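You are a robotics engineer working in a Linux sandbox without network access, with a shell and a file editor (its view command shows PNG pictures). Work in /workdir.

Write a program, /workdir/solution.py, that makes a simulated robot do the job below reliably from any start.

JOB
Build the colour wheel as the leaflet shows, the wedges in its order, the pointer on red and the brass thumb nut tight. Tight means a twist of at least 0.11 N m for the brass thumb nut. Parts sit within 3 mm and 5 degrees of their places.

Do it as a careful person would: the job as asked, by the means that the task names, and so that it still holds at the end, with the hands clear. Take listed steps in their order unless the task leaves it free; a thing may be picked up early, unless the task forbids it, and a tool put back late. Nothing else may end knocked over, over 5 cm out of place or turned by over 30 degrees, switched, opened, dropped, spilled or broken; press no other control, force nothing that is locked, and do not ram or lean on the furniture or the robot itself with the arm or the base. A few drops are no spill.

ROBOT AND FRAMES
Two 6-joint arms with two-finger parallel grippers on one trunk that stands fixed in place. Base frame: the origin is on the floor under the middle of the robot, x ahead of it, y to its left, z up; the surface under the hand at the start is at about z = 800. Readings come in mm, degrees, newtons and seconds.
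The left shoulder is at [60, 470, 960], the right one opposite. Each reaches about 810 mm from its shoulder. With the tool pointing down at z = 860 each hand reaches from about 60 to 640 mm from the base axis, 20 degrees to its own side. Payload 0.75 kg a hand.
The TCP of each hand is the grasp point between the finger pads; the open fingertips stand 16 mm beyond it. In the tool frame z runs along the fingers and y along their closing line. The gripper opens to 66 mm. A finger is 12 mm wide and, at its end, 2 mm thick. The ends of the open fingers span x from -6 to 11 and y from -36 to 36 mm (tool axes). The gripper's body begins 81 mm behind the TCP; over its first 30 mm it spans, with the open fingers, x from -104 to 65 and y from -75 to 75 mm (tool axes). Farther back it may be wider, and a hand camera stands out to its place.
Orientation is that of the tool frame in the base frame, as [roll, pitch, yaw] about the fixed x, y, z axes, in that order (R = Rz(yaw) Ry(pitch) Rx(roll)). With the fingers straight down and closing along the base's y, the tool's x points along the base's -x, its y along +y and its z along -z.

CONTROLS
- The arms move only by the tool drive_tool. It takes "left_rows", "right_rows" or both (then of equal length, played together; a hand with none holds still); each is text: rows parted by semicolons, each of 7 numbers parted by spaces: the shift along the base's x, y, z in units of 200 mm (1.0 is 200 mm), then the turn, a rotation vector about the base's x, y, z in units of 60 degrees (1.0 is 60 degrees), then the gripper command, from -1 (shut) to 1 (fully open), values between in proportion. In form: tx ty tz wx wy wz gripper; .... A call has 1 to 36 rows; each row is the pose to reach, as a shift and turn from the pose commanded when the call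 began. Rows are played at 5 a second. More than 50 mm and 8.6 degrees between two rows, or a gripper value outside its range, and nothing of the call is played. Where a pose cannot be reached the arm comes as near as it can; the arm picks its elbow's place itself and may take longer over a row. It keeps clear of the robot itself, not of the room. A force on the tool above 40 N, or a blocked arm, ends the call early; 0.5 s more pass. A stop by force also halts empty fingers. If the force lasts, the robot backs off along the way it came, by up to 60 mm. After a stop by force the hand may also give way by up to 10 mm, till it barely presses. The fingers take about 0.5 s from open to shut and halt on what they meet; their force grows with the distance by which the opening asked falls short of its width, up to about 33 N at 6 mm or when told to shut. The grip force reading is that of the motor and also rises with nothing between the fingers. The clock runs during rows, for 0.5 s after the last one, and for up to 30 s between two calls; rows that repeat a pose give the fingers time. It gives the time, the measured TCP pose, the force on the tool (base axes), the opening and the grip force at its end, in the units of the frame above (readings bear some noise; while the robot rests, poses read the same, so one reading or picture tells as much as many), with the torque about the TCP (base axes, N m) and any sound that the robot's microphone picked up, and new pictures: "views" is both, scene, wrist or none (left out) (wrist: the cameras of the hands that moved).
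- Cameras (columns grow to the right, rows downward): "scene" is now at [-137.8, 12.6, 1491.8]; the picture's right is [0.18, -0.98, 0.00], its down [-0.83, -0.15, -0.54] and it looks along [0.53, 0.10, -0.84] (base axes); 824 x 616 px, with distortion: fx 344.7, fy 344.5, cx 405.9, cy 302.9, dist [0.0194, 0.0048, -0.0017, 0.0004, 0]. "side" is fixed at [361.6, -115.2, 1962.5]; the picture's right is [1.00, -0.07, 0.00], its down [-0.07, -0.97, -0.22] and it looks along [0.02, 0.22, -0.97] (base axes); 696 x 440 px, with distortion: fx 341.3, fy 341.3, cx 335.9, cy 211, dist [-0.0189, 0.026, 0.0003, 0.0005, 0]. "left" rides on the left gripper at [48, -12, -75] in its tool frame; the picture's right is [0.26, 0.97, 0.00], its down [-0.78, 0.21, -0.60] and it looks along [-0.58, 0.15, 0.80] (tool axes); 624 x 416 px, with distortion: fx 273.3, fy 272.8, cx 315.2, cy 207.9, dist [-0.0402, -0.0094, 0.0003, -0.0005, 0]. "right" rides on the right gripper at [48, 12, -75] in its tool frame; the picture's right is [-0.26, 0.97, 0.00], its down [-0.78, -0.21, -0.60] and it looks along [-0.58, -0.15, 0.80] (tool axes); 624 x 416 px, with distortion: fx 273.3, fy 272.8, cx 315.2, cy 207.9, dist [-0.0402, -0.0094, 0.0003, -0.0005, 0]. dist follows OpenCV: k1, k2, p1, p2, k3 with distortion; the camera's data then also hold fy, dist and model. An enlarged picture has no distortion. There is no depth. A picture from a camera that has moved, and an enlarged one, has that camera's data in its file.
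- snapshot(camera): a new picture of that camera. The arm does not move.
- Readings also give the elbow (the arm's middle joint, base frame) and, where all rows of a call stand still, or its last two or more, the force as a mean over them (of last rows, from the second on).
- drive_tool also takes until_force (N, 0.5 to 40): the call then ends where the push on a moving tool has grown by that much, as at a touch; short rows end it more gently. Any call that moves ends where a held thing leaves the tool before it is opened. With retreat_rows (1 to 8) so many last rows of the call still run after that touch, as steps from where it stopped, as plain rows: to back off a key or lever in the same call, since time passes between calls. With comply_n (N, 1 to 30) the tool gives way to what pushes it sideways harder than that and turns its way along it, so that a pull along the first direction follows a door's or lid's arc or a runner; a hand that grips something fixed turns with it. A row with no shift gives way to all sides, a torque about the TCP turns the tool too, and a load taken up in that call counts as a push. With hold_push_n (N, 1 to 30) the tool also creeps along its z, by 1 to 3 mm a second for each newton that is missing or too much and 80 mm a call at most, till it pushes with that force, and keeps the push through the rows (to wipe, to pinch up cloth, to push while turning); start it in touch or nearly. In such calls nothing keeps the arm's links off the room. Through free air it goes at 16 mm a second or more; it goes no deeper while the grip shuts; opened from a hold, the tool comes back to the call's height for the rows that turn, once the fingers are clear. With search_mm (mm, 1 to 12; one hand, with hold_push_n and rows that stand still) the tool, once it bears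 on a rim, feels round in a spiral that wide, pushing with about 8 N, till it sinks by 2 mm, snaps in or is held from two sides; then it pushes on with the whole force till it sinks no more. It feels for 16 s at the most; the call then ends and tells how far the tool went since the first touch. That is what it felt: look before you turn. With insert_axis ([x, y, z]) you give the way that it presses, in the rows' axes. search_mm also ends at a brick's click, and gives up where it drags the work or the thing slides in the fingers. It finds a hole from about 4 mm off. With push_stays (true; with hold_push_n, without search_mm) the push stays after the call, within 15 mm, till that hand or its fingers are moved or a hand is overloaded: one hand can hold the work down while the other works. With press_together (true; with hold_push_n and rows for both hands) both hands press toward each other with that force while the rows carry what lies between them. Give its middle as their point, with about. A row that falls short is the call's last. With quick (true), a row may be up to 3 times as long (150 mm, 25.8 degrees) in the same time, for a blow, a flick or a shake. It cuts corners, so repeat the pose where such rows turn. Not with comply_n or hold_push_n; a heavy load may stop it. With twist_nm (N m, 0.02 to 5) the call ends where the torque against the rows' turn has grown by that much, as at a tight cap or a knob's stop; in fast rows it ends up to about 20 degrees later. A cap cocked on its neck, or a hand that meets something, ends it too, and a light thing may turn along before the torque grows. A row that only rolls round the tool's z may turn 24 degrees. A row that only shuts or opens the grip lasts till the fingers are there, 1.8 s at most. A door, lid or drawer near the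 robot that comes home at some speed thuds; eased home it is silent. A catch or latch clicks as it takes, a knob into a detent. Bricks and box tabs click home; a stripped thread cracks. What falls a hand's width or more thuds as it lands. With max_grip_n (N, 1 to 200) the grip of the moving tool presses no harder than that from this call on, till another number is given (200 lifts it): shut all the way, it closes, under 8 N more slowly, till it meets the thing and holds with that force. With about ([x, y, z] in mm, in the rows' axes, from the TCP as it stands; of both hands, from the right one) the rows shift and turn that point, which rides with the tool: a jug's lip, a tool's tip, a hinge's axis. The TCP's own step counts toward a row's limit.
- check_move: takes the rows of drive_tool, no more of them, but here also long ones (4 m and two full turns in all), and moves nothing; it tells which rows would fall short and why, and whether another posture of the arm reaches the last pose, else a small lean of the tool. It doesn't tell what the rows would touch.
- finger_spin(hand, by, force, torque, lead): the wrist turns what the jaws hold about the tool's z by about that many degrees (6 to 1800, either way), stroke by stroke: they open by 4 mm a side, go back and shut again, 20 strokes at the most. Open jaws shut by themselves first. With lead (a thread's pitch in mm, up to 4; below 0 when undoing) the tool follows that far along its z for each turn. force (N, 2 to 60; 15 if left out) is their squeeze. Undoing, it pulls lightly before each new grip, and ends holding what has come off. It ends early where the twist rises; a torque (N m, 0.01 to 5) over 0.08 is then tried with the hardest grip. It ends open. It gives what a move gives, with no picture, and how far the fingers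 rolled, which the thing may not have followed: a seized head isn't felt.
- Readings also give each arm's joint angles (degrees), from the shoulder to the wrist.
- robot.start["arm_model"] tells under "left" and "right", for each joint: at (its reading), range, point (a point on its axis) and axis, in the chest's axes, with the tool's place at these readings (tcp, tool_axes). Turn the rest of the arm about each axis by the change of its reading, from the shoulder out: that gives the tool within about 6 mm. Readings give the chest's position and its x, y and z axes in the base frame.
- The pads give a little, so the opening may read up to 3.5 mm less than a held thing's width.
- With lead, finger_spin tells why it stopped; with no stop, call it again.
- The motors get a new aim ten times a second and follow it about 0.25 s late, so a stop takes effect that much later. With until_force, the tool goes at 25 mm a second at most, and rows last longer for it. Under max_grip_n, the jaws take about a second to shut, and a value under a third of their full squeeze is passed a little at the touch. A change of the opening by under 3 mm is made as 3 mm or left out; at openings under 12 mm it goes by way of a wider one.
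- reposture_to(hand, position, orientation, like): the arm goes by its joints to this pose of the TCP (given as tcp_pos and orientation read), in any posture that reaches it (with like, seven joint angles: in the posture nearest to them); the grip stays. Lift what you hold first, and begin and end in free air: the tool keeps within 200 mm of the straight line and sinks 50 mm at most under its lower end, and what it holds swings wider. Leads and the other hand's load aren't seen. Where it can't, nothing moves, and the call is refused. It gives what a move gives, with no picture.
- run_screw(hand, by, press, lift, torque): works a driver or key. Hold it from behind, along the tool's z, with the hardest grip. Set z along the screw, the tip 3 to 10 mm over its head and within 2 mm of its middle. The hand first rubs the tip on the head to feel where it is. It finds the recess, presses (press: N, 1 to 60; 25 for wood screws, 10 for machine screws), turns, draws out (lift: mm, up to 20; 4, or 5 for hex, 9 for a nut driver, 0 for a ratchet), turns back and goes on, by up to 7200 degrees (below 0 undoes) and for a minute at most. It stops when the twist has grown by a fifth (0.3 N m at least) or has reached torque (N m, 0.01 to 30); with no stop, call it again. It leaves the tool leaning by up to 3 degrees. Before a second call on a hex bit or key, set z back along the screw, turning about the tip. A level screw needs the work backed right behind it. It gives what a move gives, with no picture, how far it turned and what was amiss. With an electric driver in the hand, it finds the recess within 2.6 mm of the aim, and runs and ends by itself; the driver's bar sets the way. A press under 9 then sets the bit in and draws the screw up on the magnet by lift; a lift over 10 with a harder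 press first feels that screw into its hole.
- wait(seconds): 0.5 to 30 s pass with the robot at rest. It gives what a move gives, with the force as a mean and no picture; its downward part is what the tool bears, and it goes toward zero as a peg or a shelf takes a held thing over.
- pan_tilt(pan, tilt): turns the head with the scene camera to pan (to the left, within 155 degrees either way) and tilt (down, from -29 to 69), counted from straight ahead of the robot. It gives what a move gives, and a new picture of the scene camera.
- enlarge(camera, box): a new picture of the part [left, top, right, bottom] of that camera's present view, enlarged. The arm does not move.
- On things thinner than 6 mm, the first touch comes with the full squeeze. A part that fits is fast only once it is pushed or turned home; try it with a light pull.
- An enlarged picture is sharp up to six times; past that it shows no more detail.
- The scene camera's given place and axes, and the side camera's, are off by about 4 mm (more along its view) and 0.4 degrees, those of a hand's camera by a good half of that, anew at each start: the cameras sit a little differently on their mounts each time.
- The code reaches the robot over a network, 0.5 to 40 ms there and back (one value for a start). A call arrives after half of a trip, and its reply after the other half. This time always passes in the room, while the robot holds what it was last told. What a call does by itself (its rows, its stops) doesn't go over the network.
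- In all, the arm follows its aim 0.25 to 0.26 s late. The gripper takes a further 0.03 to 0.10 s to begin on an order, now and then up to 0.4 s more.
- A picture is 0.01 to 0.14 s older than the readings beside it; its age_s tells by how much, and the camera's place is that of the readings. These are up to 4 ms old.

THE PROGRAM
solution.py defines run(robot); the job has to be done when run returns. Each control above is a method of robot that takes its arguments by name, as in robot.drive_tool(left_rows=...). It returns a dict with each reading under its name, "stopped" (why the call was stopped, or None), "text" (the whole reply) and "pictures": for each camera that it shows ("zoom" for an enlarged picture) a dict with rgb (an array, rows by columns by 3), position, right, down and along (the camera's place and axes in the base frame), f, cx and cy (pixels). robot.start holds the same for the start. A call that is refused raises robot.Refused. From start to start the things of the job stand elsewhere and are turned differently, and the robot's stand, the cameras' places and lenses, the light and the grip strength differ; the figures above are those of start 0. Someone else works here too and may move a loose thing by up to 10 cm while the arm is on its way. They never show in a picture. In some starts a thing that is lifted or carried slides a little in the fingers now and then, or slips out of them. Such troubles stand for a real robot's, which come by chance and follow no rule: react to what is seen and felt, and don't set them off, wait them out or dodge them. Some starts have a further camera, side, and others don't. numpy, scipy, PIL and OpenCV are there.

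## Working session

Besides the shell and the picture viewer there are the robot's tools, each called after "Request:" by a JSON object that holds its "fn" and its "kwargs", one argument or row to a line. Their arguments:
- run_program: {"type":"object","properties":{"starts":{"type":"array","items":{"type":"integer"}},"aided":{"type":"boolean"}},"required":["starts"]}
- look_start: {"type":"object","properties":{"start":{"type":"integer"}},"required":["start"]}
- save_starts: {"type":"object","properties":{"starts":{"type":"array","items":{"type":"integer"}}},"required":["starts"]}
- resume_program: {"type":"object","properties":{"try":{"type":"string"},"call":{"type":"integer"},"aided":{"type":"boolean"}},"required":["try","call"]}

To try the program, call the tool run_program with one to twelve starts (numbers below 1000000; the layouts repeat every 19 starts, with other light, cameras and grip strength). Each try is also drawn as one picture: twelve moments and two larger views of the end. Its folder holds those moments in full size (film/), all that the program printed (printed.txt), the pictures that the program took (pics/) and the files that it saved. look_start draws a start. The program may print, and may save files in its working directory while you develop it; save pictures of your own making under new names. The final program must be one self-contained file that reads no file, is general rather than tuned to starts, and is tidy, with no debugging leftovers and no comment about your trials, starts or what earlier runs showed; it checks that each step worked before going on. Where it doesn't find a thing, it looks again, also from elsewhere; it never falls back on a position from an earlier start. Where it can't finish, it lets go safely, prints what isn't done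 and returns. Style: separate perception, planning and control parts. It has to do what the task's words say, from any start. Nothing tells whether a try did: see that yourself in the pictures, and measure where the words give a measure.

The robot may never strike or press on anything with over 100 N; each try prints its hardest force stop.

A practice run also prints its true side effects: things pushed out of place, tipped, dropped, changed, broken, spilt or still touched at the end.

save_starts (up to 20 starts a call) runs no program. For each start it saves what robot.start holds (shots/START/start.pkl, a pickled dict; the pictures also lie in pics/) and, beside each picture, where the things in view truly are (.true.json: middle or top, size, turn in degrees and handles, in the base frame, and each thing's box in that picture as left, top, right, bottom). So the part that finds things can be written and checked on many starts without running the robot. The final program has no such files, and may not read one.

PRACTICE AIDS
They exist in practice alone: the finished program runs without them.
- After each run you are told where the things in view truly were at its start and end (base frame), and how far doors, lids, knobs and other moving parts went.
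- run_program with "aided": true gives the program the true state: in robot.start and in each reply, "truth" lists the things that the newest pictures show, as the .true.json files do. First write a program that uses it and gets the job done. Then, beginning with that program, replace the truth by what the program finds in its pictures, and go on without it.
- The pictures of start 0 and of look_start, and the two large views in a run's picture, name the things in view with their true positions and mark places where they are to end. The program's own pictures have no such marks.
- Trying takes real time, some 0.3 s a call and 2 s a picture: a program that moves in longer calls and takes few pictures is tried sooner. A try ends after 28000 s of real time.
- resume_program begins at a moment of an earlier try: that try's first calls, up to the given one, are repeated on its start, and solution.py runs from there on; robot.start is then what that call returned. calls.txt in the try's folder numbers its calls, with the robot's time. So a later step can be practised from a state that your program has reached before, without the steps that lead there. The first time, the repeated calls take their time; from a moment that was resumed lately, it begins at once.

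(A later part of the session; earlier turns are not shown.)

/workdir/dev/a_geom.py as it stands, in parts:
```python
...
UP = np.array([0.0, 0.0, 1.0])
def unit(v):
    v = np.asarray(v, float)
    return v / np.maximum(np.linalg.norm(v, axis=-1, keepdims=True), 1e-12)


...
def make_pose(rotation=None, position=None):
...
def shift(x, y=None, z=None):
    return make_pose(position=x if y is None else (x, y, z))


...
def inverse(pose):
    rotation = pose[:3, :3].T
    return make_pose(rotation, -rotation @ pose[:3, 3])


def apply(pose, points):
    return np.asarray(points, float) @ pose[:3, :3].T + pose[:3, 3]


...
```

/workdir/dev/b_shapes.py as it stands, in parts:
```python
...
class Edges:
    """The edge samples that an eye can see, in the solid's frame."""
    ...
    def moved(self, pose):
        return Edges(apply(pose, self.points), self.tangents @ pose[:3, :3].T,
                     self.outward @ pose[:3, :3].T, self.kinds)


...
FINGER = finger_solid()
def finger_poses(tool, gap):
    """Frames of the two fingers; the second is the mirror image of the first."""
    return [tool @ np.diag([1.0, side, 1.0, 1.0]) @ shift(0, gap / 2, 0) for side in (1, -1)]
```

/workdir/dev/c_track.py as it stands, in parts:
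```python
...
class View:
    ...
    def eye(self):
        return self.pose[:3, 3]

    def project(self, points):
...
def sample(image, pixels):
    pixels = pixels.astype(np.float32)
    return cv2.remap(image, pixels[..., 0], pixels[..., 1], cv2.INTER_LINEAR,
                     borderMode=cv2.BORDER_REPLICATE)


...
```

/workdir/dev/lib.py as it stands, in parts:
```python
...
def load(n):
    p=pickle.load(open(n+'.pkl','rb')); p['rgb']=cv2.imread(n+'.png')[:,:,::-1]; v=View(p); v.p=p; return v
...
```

```bash
cd /workdir/dev; cat k_kin.py x1.py e3.py lib.py t8.py mont.py
```

```text
class Kinematics:
    """One arm: waist, shoulder, elbow, forearm roll, wrist pitch and wrist roll.

    Joint angles are counted here so that zero is the arm stretched straight up.
    """

    def __init__(self, model, chest):
        real = [i for i, axis in enumerate(model["axis"]) if np.any(axis)]
        points = np.array(model["point"], float)[real] + chest
        tool = make_pose(np.array(model["tool_axes"], float).T, np.add(model["tcp"], chest))
        self.shoulder = points[1]
        self.upper = np.linalg.norm(points[2] - points[1])
        self.fore = np.linalg.norm(points[4] - points[2])
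        self.hand = np.linalg.norm(tool[:3, 3] - points[4])
        mirror = np.sign(model["axis"][0][2])
        self.signs = np.array([mirror, 1, 1, mirror, 1, mirror])
        self.real = real
        upper = points[2] - points[1]
        ahead = heading(mirror * model["at"][0])
        crank = np.degrees(np.arctan2(upper @ ahead, upper[2])) - model["at"][1]
        self.zero = np.array([0, crank, -crank, 0, 0, 0])
        limits = np.array(model["range"], float)[real].T * self.signs + self.zero
        self.low, self.high = limits.min(axis=0), limits.max(axis=0)

    def from_readings(self, angles):
        return np.array(angles, float)[self.real] * self.signs + self.zero

    def frames(self, q):
        """Poses of the six joints (each turns about its own z or y) and of the tool."""
        pose, frames = shift(self.shoulder), []
        lengths = (0, self.upper, self.fore, 0, self.hand, 0)
        for angle, axis, length in zip(q, (2, 1, 1, 2, 1, 2), lengths):
            pose = pose @ turn(np.eye(3)[axis] * angle)
            frames.append((pose[:3, 3], pose[:3, axis]))
            pose = pose @ shift(0, 0, length)
        return frames, pose

    def forward(self, q):
        return self.frames(q)[1]

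    def jacobian(self, q):
        """Shift (mm) and turn (degrees) of the tool for one degree of each joint."""
        frames, tool = self.frames(q)
        return np.column_stack([np.r_[np.radians(np.cross(axis, tool[:3, 3] - point)), axis]
                                for point, axis in frames])

    def spare_reach(self, pose):
        wrist = pose[:3, 3] - self.hand * pose[:3, 2]
        return self.upper + self.fore - np.linalg.norm(wrist - self.shoulder)

    def solve(self, pose):
        """Joint angles for a tool pose, elbow up; the arm stretches if it is too far."""
        wrist = pose[:3, 3] - self.hand * pose[:3, 2] - self.shoulder
        reach = min(np.linalg.norm(wrist), self.upper + self.fore - 1e-6)
        cosine = (reach ** 2 - self.upper ** 2 - self.fore ** 2) / (2 * self.upper * self.fore)
        elbow = np.arccos(np.clip(cosine, -1, 1))
        shoulder = (np.arctan2(np.hypot(*wrist[:2]), wrist[2])
                    - np.arctan2(self.fore * np.sin(elbow), self.upper + self.fore * cosine))
        waist = bearing(wrist)
        forearm = turn_z(waist) @ turn([0, np.degrees(shoulder + elbow), 0])
        r = forearm[:3, :3].T @ pose[:3, :3]
        return np.r_[waist, np.degrees([shoulder, elbow, np.arctan2(r[1, 2], r[0, 2]),
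                                        np.arccos(np.clip(r[2, 2], -1, 1)),
                                        np.arctan2(r[2, 1], -r[2, 0])])]

    def joint_room(self, q):
        return min((q - self.low).min(), (self.high - q).min())


import pickle, time
np.set_printoptions(precision=2,suppress=True,linewidth=220)
DOWN=make_pose(np.diag([-1.,1,-1]))
def down(p,yaw=0,lean=0,ld=0):
    return shift(p)@turn(lean*heading(ld-90))@turn_z(yaw)@DOWN
def truth(r): return {a['name']:a for a in r['truth']}
class X:
    def __init__(s,robot):
        s.robot=robot; s.r=dict(robot.start); s.log=[]; s.grip={'left':1,'right':1}; s.cmd={h:s.pose(h) for h in s.grip}; s.n=0
        s.K={h:Kinematics(robot.start['arm_model'][h],np.array(robot.start['chest position'])) for h in s.grip}
    def pose(s,h): return make_pose(Rotation.from_euler('xyz',s.r[h+'_orientation'],degrees=True).as_matrix(),s.r[h+'_tcp_pos'])
    def q(s,h): return s.K[h].solve(s.pose(h))
    def call(s,name,**k):
        r=getattr(s.robot,name)(**k); s.n+=1
        if 'clock' in r: s.r=r
        s.log.append(dict(name=name,k=k,r={a:b for a,b in r.items() if a!='pictures'},cmd=dict(s.cmd)))
        for key in r:
            if 'out of reach' in key: print('!!!',key,r[key])
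        return r
    def play(s,h,poses,grip=None,**k):
        if grip is not None: s.grip[h]=grip
        rows=[]
        for P in poses:
            d,w=difference(P,s.cmd[h]); rows.append(' '.join('%.6f'%v for v in [*d/200,*w/60,s.grip[h]]))
        s.cmd[h]=poses[-1]
        return s.call('drive_tool',**{h+'_rows':';'.join(rows)},**k)
    def go(s,h,T,grip=None,step=40,hold=0,show=True,**k):
        d,w=difference(T,s.cmd[h]); n=int(max(1,np.ceil(np.linalg.norm(d)/step),np.ceil(np.linalg.norm(w)/8)))
        r=s.play(h,[blend(s.cmd[h],T,min(1,(i+1)/n)) for i in range(n+hold)],grip,**k)
        if show: s.show(h)
        return r
    def show(s,h,tag=''):
        d,w=difference(s.pose(h),s.cmd[h]); r=s.r
        print(tag,s.n,'t',r['clock'],h[0],s.pose(h)[:3,3],'err',d,'cmd-q',s.K[h].solve(s.cmd[h])-s.q(h),'F',r[h+'_ft_force'],'gap',r[h+'_finger_gap'],r[h+'_grip_force'],r['stopped'] or '')
    def repost(s,h,T):
        r=s.call('reposture_to',hand=h,position=[float(v) for v in T[:3,3]],orientation=[float(v) for v in Rotation.from_matrix(T[:3,:3]).as_euler('xyz',degrees=True)]); s.cmd[h]=T; s.show(h,'repost'); return r
    def save(s,n,p):
        cv2.imwrite(n+'.png',p['rgb'][:,:,::-1]); q={k:v for k,v in p.items() if k!='rgb'}; q['r']={a:b for a,b in s.r.items() if a!='pictures'}; q['cmd']=dict(s.cmd); pickle.dump(q,open(n+'.pkl','wb'))
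    def zoom(s,cam,box,n):
        r=s.call('enlarge',camera=cam,box=[int(b) for b in box]); p=r['pictures']['zoom']; p['truth']=r.get('truth'); s.save(n,p); return p
    def snap(s,cam,n):
        r=s.call('snapshot',camera=cam); p=r['pictures'][cam]; p['truth']=r.get('truth'); s.save(n,p); return p
    def done(s): pickle.dump(dict(log=s.log,start={a:b for a,b in s.robot.start.items() if a!='pictures'}),open('log.pkl','wb'))
def proj(p,X):
    d=np.array(X)-p['position']; z=d@p['along']
    return p['cx']+p['f']*(d@p['right'])/z, p['cy']+p['f']*(d@p['down'])/z
def travel(x,h,T,grip=None,show=False,**k):
    K=x.K[h]; A=x.cmd[h]; qa,qb=K.solve(A),K.solve(T)
    for n in range(1,80):
        Ps=[]
        for i in range(1,n+1):
            P=K.forward(qa+(qb-qa)*i/n); P[2,3]=max(P[2,3],A[2,3]+(T[2,3]-A[2,3])*i/n) if i<n else P[2,3]; Ps.append(P)
        D=[difference(b,a) for a,b in zip([A]+Ps,Ps)]
        if max(np.linalg.norm(d) for d,w in D)<46 and max(np.linalg.norm(w) for d,w in D)<8.2: break
    while len(Ps)>14: x.play(h,Ps[:12],grip); Ps=Ps[12:]
    r=x.play(h,Ps,grip,**k)
    if show: x.show(h)
    return r
def reachable(x,h,p,yaw,lean0=0):
    K=x.K[h]; ld=bearing(np.array(p)-K.shoulder)
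    for lean in range(lean0,50,3):
        T=down(p,yaw,lean,ld)
        if K.spare_reach(T)>8 and K.joint_room(K.solve(T))>5: return T
def run(robot):
    x=X(robot); T=truth(robot.start); rng=np.random.default_rng(int(robot.start['left_tcp_pos'][0]*10))
    park={'left':down([260,520,1090]),'right':down([260,-520,1090])}
    for h in park: travel(x,h,park[h])
    r=x.call('pan_tilt',pan=0,tilt=50); sc=r['pictures']['scene']; sc['truth']=r['truth']; x.save('scene',sc); T.update(truth(r))
    for n,(y0,y1) in dict(L=(-60,620),R=(-620,60)).items():
        uv=np.array([proj(sc,[a,b,810]) for a in (200,700) for b in (y0,y1)]); lo=np.maximum(uv.min(0),0); hi=np.minimum(uv.max(0),[824,616])
        x.zoom('scene',[*lo,*hi],'sv'+n)
    names=['white pointer','brass thumb nut','grey hub']+[n for n in T if 'wedge' in n and T[n]['tilt']>4][:1]
    for n in names:
        u,v=proj(sc,T[n]['centre']); x.zoom('scene',[u-68,v-51,u+69,v+52],'s_'+n.replace(' ','_'))
    B=np.array(T['colour wheel base']['centre'])
    for h in park:
        sg=1 if h=='left' else -1; K=x.K[h]; az=bearing(B-K.shoulder)
        P=down([B[0]-20,sg*560,900],0)
        if K.spare_reach(P)>5: travel(x,h,P); x.snap(h,'fing_'+h)
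        for n in [n for n in T if n in names+['orange wedge','yellow wedge','blue wedge','red wedge'] and T[n]['centre'][1]*sg>0]:
            c=np.array(T[n]['centre']); a0=bearing(c-K.shoulder); yaw=T[n]['yaw']+90 if ('wedge' in n or 'pointer' in n) else a0
            if abs(wrap(yaw-a0))>90: yaw+=180
            P=reachable(x,h,[c[0],c[1],895],yaw)
            if P is not None: travel(x,h,P); x.snap(h,'h_%s_%s'%(h,n.replace(' ','_')))
        travel(x,h,shift(0,0,60)@x.cmd[h])
        for i,(dy,dz,dd) in enumerate([(0,100,-60),(70,100,0),(-70,100,0),(0,220,-100)]):
            P=reachable(x,h,B+[0,0,dz]+dd*heading(az),az+dy,6 if i==3 else 0)
            if P is not None: travel(x,h,P); x.snap(h,'b_%s_%d'%(h,i))
        travel(x,h,park[h])
    x.done()
import pickle,sys,glob,time,os,json
exec(''.join(open('/workdir/dev/'+f).read() for f in ['a_geom.py','b_shapes.py','c_track.py','d_find.py','k_kin.py']))
np.set_printoptions(precision=2,suppress=True,linewidth=200)
def load(n):
    p=pickle.load(open(n+'.pkl','rb')); p['rgb']=cv2.imread(n+'.png')[:,:,::-1]; v=View(p); v.p=p; return v
def tname(part): return {'hub':'grey hub','pointer':'white pointer','nut':'brass thumb nut'}.get(part.name,part.name+' wedge')
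def tcentre(part,T): return apply(T,{'pointer':[16,0,0],'nut':[0,0,-3]}.get(part.name,[0,0,0]))
def crop(v,model,T,size=300,rad=None,label=''):
    c=v.project(T[:3,3])[0]; r=(rad or model.members[0][1].radius*1.25)*v.scale(T[:3,3]); s=size/2/r
    A=np.array([[s,0,size/2-s*c[0]],[0,s,size/2-s*c[1]]]); im=cv2.warpAffine(np.ascontiguousarray(v.p['rgb'][:,:,::-1]),A,(size,size),flags=cv2.INTER_CUBIC)
    for n,e,px,nr in model.visible(v,T):
        for u in px: cv2.circle(im,tuple((A@[*u,1]).round().astype(int)),1,(0,255,0),-1)
    cv2.putText(im,label,(2,12),0,.45,(0,255,255),1); return im
def mont(ims,cols,out='/workdir/v/m.png'):
    ims=list(ims)
    while len(ims)%cols: ims.append(ims[0]*0)
    cv2.imwrite(out,np.vstack([np.hstack(ims[i:i+cols]) for i in range(0,len(ims),cols)]))
exec(open('/workdir/dev/lib.py').read())
ims=[]
for r in sorted(glob.glob('/workdir/runs/'+sys.argv[1]+'*')):
    sc=load(r+'/scene'); TR={t['name']:t for t in pickle.load(open(r+'/log.pkl','rb'))['start']['truth']+sc.p['truth']}; V=[load(r+'/svL'),load(r+'/svR')]
    T=detect_tray(sc); f=refine(sc,Model([(None,TRAY,np.eye(4))]),T,3,T,[9,9,3,1,1,5]); print(r[-8:],'tray',f.pose[:3,3]-TR['colour wheel base']['centre'],round(f.support,2)); out=[]
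    t0=time.time()
    for part in kit():
        res=[detect(v,part)+(v,) for v in V]; res.sort(key=lambda a:-a[0]); m,f,v=res[0]; t=TR[tname(part)]
        if f is None: out.append(part.name+' NONE'); continue
        e=np.linalg.norm(tcentre(part,f.pose)-t['centre']); dy=0 if part.round else wrap(yaw_of(f.pose)-t['yaw']-(90 if part.name=='pointer' else 0))
        bad=e>16 or abs(dy)>6 or abs(tilt_of(f.pose)-t['tilt'])>8 or m<.55
        out.append(f"{'!!' if bad else ''}{part.name[:3]} {m:.2f}/{res[1][0]:.2f} e{e:.0f}"+(f" y{dy:.0f} t{tilt_of(f.pose):.0f}/{t['tilt']}" if bad else ''))
        if bad: ims.append(crop(v,model_of(part),f.pose,200,label=r[-3:]+part.name))
    print('   ',' | '.join(out),'%.0fs'%(time.time()-t0))
if ims: mont(ims,8)
import sys,cv2,numpy as np
out=sys.argv[1]; cols=int(sys.argv[2]); w=int(sys.argv[3]); ims=[]
for f in sys.argv[4:]:
    im=cv2.imread(f)
    if im is None: print('missing',f); continue
    im=cv2.resize(im,(w,int(im.shape[0]*w/im.shape[1])),interpolation=cv2.INTER_AREA); cv2.putText(im,f.split('/')[-1][:-4],(4,16),0,.5,(0,255,255),1); ims.append(im)
h=max(i.shape[0] for i in ims); ims=[np.pad(i,((0,h-i.shape[0]),(0,0),(0,0))) for i in ims]
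while len(ims)%cols: ims.append(ims[0]*0)
cv2.imwrite(out,np.vstack([np.hstack(ims[i:i+cols]) for i in range(0,len(ims),cols)]))
```

```bash
cd /workdir/dev; cat t5.py t6.py t7.py; ls /workdir/runs /workdir/runs/005_start19 /workdir/v
```

```text
exec(open('/workdir/dev/t2.py').read().split("if __name__")[0])
def mk(p,r,h):
    v=View(p); v.p=p; Tr=make_pose(Rotation.from_euler('xyz',r[h+'_orientation'],degrees=True).as_matrix(),r[h+'_tcp_pos']); v.pose=inverse(Tr)@v.pose; v.gap=r[h+'_finger_gap']; v.h=h; return v
Vs=[]
for i in range(19):
    s=pickle.load(open(f'/workdir/shots/{i}/start.pkl','rb'))
    for h in ('left','right'): Vs.append(mk(s['pictures'][h],s,h))
print(np.mean([v.pose for v in Vs[::2]],0).round(4).tolist(),np.std([v.pose for v in Vs[::2]],0)[:3,3],np.mean([v.pose for v in Vs[1::2]],0).round(4).tolist())
def lines(par,gap):
    a0,a1,b0,zt,b1,t0,t1,b2=par; out=[]
    for s in (1,-1):
        f=lambda x,y,z: np.array([x,s*(gap/2+y),z])
        out+=[(f(a0,0,zt),f(a1,0,-30),[-1,0,0]),(f(a0,0,zt),f(b0,0,zt),[0,0,1]),(f(b2,t0,zt),f(b1,t1,-20),[1,s,0])]
    return out
W=[np.linspace(.08,.95,14),np.linspace(.2,.8,5),np.linspace(.08,.95,14)]*2
def pts(par,gap):
    L=lines(par,gap); return [np.vstack(a) for a in zip(*[(a+np.outer(w,b-a),np.tile(unit(b-a),(len(w),1)),np.tile(o,(len(w),1))) for (a,b,o),w in zip(L,W)])]
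def m(v,par,d,reach):
    P,T,O=pts(par,v.gap); P=P-d; uv=v.project(P); t=unit(v.project(P+.1*T)-uv); n=np.c_[t[:,1],-t[:,0]]; n*=np.sign(np.sum((v.project(P+.1*O)-uv)*n,1))[:,None]
    ks=np.arange(-reach-2,reach+2.01,.5); prof=v.sample(uv[:,None]+ks[None,:,None]*n[:,None]).max(2); g=(prof[:,4:]-prof[:,:-4]); k=ks[2:-2]
    resp=g*np.clip((110-prof[:,:-4])/50,0,1)
    i=np.clip((resp*np.exp(-.5*(k/reach)**2)).argmax(1),1,len(k)-2); a=np.arange(len(i)); l,c,r=g[a,i-1],g[a,i],g[a,i+1]
    return uv+(k[i]+.5*np.clip(.5*(l-r)/np.minimum(l-2*c+r,-1e-6),-1,1))[:,None]*n,n,c>15
par=np.array([-2.3,-10,8,16,18,2,16,8.]); D=np.zeros((len(Vs),3))
for reach in (20,14,10,6,4,3,2,2):
    M=[m(v,par,d,reach) for v,d in zip(Vs,D)]
    def f(x):
        P=pts(x[:8],66)[0]; D=x[8:].reshape(-1,3)
        return np.concatenate([np.sum((v.project(P-d)-q)*n,1)[ok] for v,d,(q,n,ok) in zip(Vs,D,M)]+[D.ravel()*.1,D.mean(0)*20,[(x[5]-2)*2,(x[7]-x[2])*2]])
    s=least_squares(f,np.r_[par,D.ravel()],loss='cauchy',f_scale=max(.4,reach/6),max_nfev=15); par=s.x[:8]; D=s.x[8:].reshape(-1,3); print(par,np.median(abs(s.fun)),D.std(0))
print(D[:12].T)
ims=[]
for v,d in list(zip(Vs,D))[:6]:
    im=(255*(v.p['rgb'][:,:,::-1]/255.)**.6).astype('u1').copy()
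    for u in v.project(pts(par,66)[0]-d): cv2.circle(im,tuple(u.round().astype(int)),1,(0,255,0),-1)
    ims.append(im)
cv2.imwrite('/workdir/v/m.png',np.vstack([np.hstack(ims[:3]),np.hstack(ims[3:])]))
exec(open('/workdir/dev/t5.py').read().split("par=np.array([-2.3")[0].replace("print(np.mean","(np.mean"))
def lv(f,h):
    p=pickle.load(open(f+'.pkl','rb')); p['rgb']=cv2.imread(f+'.png')[:,:,::-1]; return mk(p,p['r'],h)
runs=sorted(glob.glob('/workdir/runs/005*'))
Vs=[lv(f'{r}/fing_{h}',h) for r in runs for h in ('left','right')]
par=np.array([-1.32,-10.77,8.55,16.14,16.17,1.24,15.62,8.55]); par0=par.copy(); D=np.zeros((len(Vs),3))
for reach in (25,20,14,10,6,4,3,2,2):
    M=[m(v,par,d,reach) for v,d in zip(Vs,D)]
    def f(x):
        P=pts(x[:8],66)[0]; D=x[8:].reshape(-1,3)
        return np.concatenate([np.sum((v.project(P-d)-q)*n,1)[ok] for v,d,(q,n,ok) in zip(Vs,D,M)]+[(x[:8]-par0)[[0,3]]*20,(x[:8]-par0)*(.1 if reach<7 else 30)])
    s=least_squares(f,np.r_[par,D.ravel()],loss='cauchy',f_scale=max(.4,reach/6),max_nfev=15); par=s.x[:8]; D=s.x[8:].reshape(-1,3)
print(par,np.median(abs(s.fun)),np.percentile(abs(s.fun),90)); print(D.T)
data=[]
for j,v0 in enumerate(Vs):
    r=runs[j//2]; h=v0.h; L=pickle.load(open(r+'/log.pkl','rb')); s=L['start']; K=Kinematics(s['arm_model'][h],np.array(s['chest position']))
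    b=[t for t in s['truth'] if t['name']=='colour wheel base'][0]; B=shift(*b['centre'][:2],824)@turn_z(b['yaw']+90); M=shift(D[j])@v0.pose
    for f in sorted(glob.glob(f'{r}/b_{h}*.png')):
        v=load(f[:-4]); T=coarse(v,Tray(),inverse(v.pose)@B); T,*st=fit(v,Tray(),T,[12,8,5,3,2,2]); rr=v.p['r']
        Tr=make_pose(Rotation.from_euler('xyz',rr[h+'_orientation'],degrees=True).as_matrix(),rr[h+'_tcp_pos'])
        Tt=B@inverse(T)@inverse(M); print(r[-2:],f[-11:-4],st[1],*difference(Tt,Tr),'q',K.solve(Tr).round(0),'dq',K.solve(Tt)-K.solve(Tr)); data.append((j,K,Tr,Tt))
pickle.dump([(j,Tr,Tt) for j,K,Tr,Tt in data],open('/workdir/dev/armdata.pkl','wb'))
exec(open('/workdir/dev/t2.py').read().split("if __name__")[0])
import json,collections
S=collections.defaultdict(list); tiles=collections.defaultdict(list)
for i in range(19):
    s=pickle.load(open(f'/workdir/shots/{i}/start.pkl','rb'))
    for c in ('scene','left','right'):
        p=s['pictures'][c]; hsv=cv2.cvtColor(p['rgb'].astype('f4')/255,cv2.COLOR_RGB2HSV)
        for t in json.load(open(f'/workdir/shots/{i}/pics/000_{c}.true.json'))['things']:
            l,tp,r,b=t.get('box',[0,0,0,0])
            if 'wheel' in t['name'] or min(l,tp)<3 or r>hsv.shape[1]-3 or b>hsv.shape[0]-3: continue
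            u,v=(l+r)//2,(tp+b)//2; q=hsv[v-2:v+3,u-2:u+3].reshape(-1,3); q[:,0]=(q[:,0]+60)%360-60
            m=np.median(q,0)
            if 'wedge' in t['name'] and m[1]<.25: continue
            S[t['name']].append(m)
for n,a in S.items():
    a=np.array(a); print(n,len(a),'H',np.percentile(a[:,0],[2,10,50,90,98]),'S',np.percentile(a[:,1],[2,10,50,90,98]),'V',np.percentile(a[:,2],[2,10,50,90,98]))
ims=[]
for i in (0,1,2,8,12,15):
  s=pickle.load(open(f'/workdir/shots/{i}/start.pkl','rb'))
  rgb=s['pictures']['left']['rgb'][:230]; hsv=cv2.cvtColor(rgb.astype('f4')/255,cv2.COLOR_RGB2HSV)
  ims.append(np.hstack([rgb[:,:,::-1],cv2.applyColorMap(np.clip(hsv[...,0]*4,0,255).astype('u1'),cv2.COLORMAP_TURBO),cv2.applyColorMap((hsv[...,1]*255).astype('u1'),cv2.COLORMAP_TURBO)]))
cv2.imwrite('/workdir/v/m.png',cv2.resize(np.vstack(ims),None,fx=.8,fy=.8))
/workdir/runs:
002_start4
003_start6
004_start7
005_start19
005_start20
005_start31
005_start32
006_start7

/workdir/runs/005_start19:
b_left_0.pkl
b_left_0.png
b_left_1.pkl
b_left_1.png
b_left_2.pkl
b_left_2.png
b_left_3.pkl
b_left_3.png
b_right_0.pkl
b_right_0.png
b_right_1.pkl
b_right_1.png
b_right_2.pkl
b_right_2.png
b_right_3.pkl
b_right_3.png
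calls.txt
film
film.png
fing_left.pkl
fing_left.png
fing_right.pkl
fing_right.png
h_left_brass_thumb_nut.pkl
h_left_brass_thumb_nut.png
h_left_grey_hub.pkl
h_left_grey_hub.png
h_left_orange_wedge.pkl
h_left_orange_wedge.png
h_left_yellow_wedge.pkl
h_left_yellow_wedge.png
h_right_blue_wedge.pkl
h_right_blue_wedge.png
h_right_red_wedge.pkl
h_right_red_wedge.png
h_right_white_pointer.pkl
h_right_white_pointer.png
log.pkl
pics
printed.txt
s_blue_wedge.pkl
s_blue_wedge.png
s_brass_thumb_nut.pkl
s_brass_thumb_nut.png
s_grey_hub.pkl
s_grey_hub.png
s_white_pointer.pkl
s_white_pointer.png
scene.pkl
scene.png
solution.py
svL.pkl
svL.png
svR.pkl
svR.png

/workdir/v:
m.png
m2.png
sc0.png
sc1.png
sc2.png
sc3.png
sc4.png
```

View /workdir/start0/pics/000_scene.png

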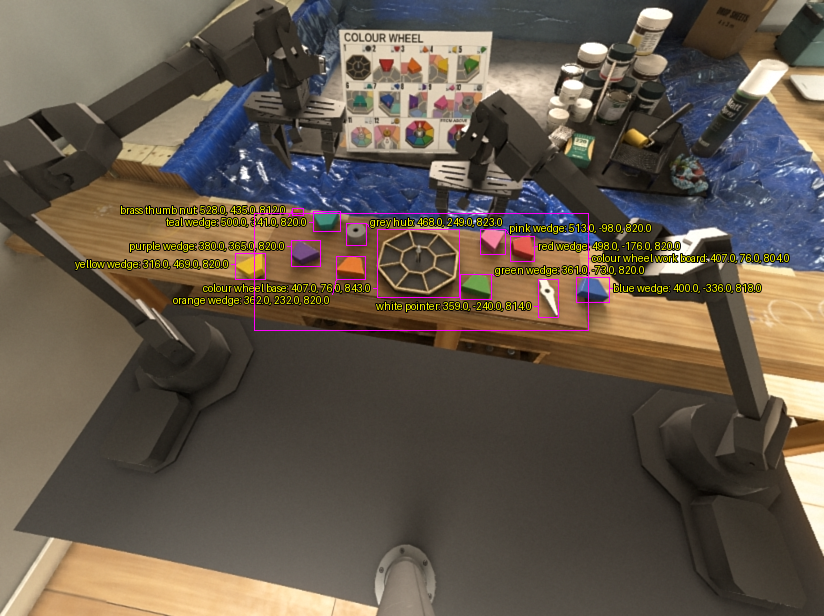

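```bash
cd /workdir/runs; python3 ../dev/mont.py /workdir/v/m.png 3 624 005_start19/{fing_left,h_left_orange_wedge,h_left_brass_thumb_nut,h_right_white_pointer,b_left_0,b_right_1}.png 005_start32/{h_left_brass_thumb_nut,b_right_0,h_left_grey_hub}.png
```

```text
(no output)
```

View /workdir/v/m.png

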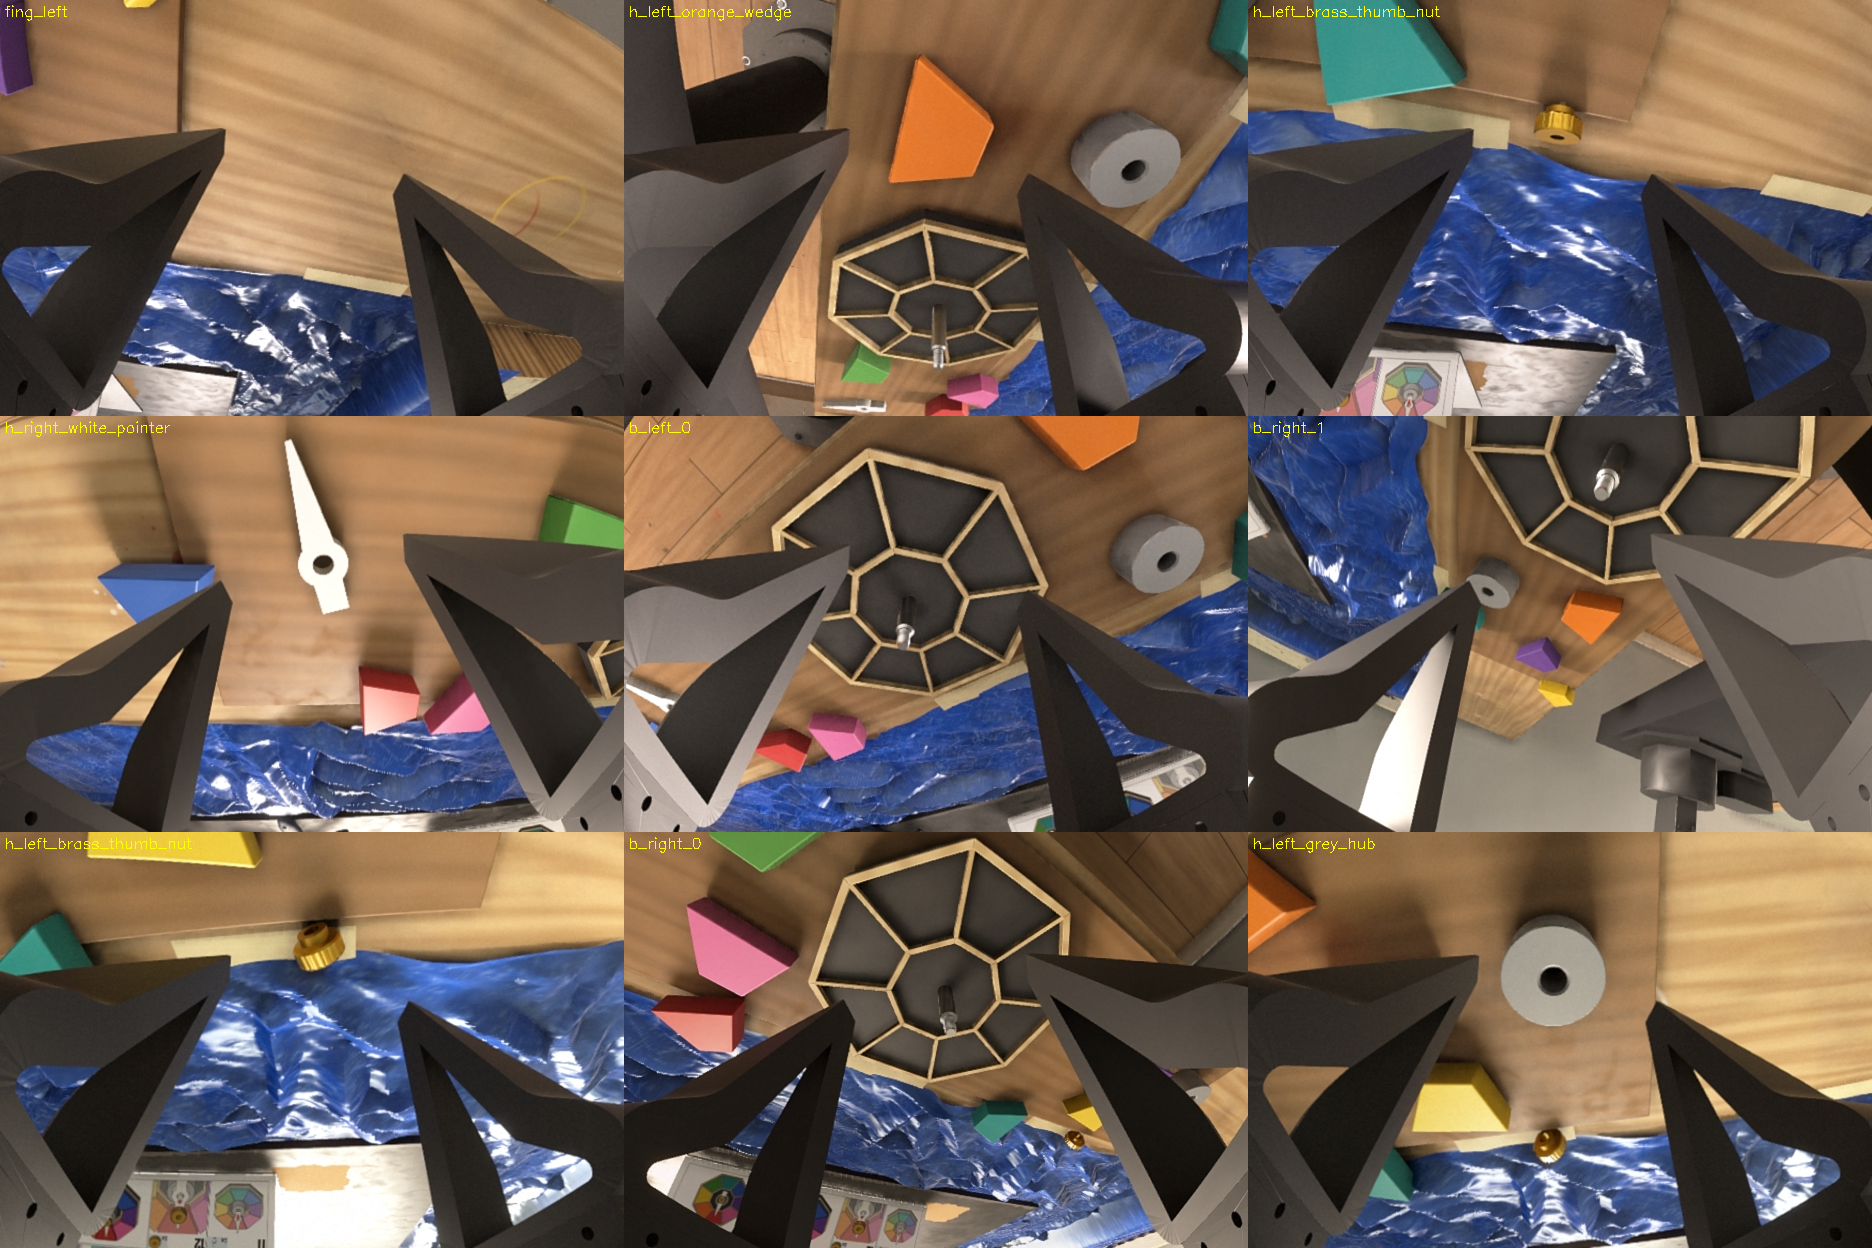

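```bash
cd /workdir/dev; cat > e_hand.py <<'EOF'
def finger_edges(gap):
    """Points, tangents and outward directions of the finger edges that a hand camera sees."""
    outward = np.where(np.abs(FINGER.tangents[:, :1]) > 0.9, UP,
                       np.where(FINGER.points[:, :1] < 0, [-1.0, 0, 0], [1.0, 1.0, 0]))
    edges = Edges(FINGER.points, FINGER.tangents, outward, FINGER.kinds)
    both = [edges.moved(pose) for pose in finger_poses(np.eye(4), gap)]
    return [np.vstack([getattr(side, field) for side in both])
            for field in ("points", "tangents", "outward")]


def find_mount(views, mount, gap):
    """Correct the camera's place on the gripper by where the fingers show in its pictures."""
    view = views[0]
    bright = np.mean([np.log(v.image.max(axis=2) + 25.0) for v in views], axis=0)
    points, tangents, outward = finger_edges(gap)

    def pixels_at(offset, nudge=0.0):
        return view.project(apply(view.pose @ inverse(mount), points - offset + nudge))

    run = unit(pixels_at(0.0, 0.1 * tangents) - pixels_at(0.0))
    normals = np.column_stack([run[:, 1], -run[:, 0]])
    normals *= np.sign(np.sum((pixels_at(0.0, 0.1 * outward) - pixels_at(0.0)) * normals, 1))[:, None]
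    best = np.zeros(3)
    for step, count, width in ((1.0, 8, 2.5), (0.4, 3, 1.2), (0.15, 3, 1.0)):
        blurred = cv2.GaussianBlur(bright, (0, 0), width / 2)
        grid = best + step * np.array(list(itertools.product(range(-count, count + 1), repeat=3)))
        pixels = np.array([pixels_at(offset) for offset in grid])
        rise = sample(blurred, pixels + width * normals) - sample(blurred, pixels - width * normals)
        score = (rise / (np.abs(rise) + 0.4)).mean(axis=1)
        best = grid[score.argmax()]
    return shift(best) @ mount, score.max()
EOF
sed -i "s/'d_find.py','k_kin.py'/'d_find.py','e_hand.py','k_kin.py'/" lib.py
cat >> lib.py <<'EOF'
def readpose(r,h): return make_pose(Rotation.from_euler('xyz',r[h+'_orientation'],degrees=True).as_matrix(),r[h+'_tcp_pos'])
EOF
cat > t9.py <<'EOF'
exec(open('/workdir/dev/lib.py').read())
for r in sorted(glob.glob('/workdir/runs/005*')):
  st=pickle.load(open('/workdir/shots/%d/start.pkl'%(int(r.split('start')[1])%19),'rb'))
  for h in ('left','right'):
    f=load(f'{r}/fing_{h}'); M=inverse(readpose(f.p['r'],h))@f.pose
    B=[load(x[:-4]) for x in sorted(glob.glob(f'{r}/b_{h}*.png'))]; H=[load(x[:-4]) for x in sorted(glob.glob(f'{r}/h_{h}*.png'))]
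    out=[]
    for vs in ([f],[f,B[0],B[-1]],[f]+B+H,[B[0]],[B[0],B[-1]],H[:2]):
        t0=time.time(); M0=inverse(readpose(vs[0].p['r'],h))@vs[0].pose; M2,s=find_mount(vs,M0,66); out.append(f'{(M2-M)[:3,3]} {s:.2f}')
    print(r[-2:],h[0],*out,'%.1f'%(time.time()-t0))
EOF
python3 t9.py
```

```text
19 l [0.75 1.15 1.65] 0.50 [0.55 1.3  2.35] 0.37 [0.75 1.1  1.75] 0.35 [-2.31  4.11  8.61] 0.25 [-2.26  4.21  8.36] 0.29 [0.62 1.01 1.53] 0.36 0.2
19 r [-3.   0.   1.4] 0.50 [-3.25 -0.4   2.35] 0.39 [-3.   -0.15  1.7 ] 0.39 [-5.76 -3.2   8.12] 0.29 [-5.91 -3.35  8.57] 0.31 [-2.96 -0.04  1.15] 0.44 0.2
20 l [1.4 1.  0.6] 0.45 [1.4 1.  0.6] 0.40 [1.4  0.85 0.45] 0.41 [-1.71  4.19  7.25] 0.28 [-1.71  4.19  7.35] 0.29 [1.37 0.73 0.69] 0.40 0.2
20 r [-2.   -0.75  2.9 ] 0.51 [-2.   -0.6   2.75] 0.44 [-2.   -0.75  2.9 ] 0.45 [-2.67 -1.42  4.73] 0.37 [-2.17 -0.82  3.18] 0.39 [-2.11 -0.64  2.94] 0.46 0.3
31 l [ 0.4   0.45 -4.2 ] 0.51 [ 0.25  0.6  -3.65] 0.44 [ 0.4   0.45 -4.2 ] 0.43 [-2.03  3.06  4.04] 0.34 [-1.83  3.01  3.04] 0.35 [ 0.45  0.24 -4.62] 0.47 0.3
31 r [0.   2.4  0.15] 0.55 [-0.15  2.4   0.5 ] 0.48 [-0.15  2.4   0.45] 0.45 [-2.85 -0.85  7.09] 0.35 [-2.8  -0.85  7.04] 0.35 [-0.25  1.99  1.21] 0.43 0.2
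32 l [-0.75 -0.4   0.65] 0.51 [-1.15  0.    1.95] 0.45 [-1.15  0.    1.95] 0.44 [-3.67  2.82  7.46] 0.35 [-3.67  2.82  7.31] 0.33 [-0.78 -0.45  0.57] 0.48 0.3
32 r [-2.4   0.15  2.2 ] 0.53 [-2.4   0.15  2.2 ] 0.49 [-2.4   0.15  2.2 ] 0.47 [-2.65 -0.25  3.64] 0.39 [-2.3   0.25  2.49] 0.44 [-2.41  0.23  2.11] 0.45 0.3
```

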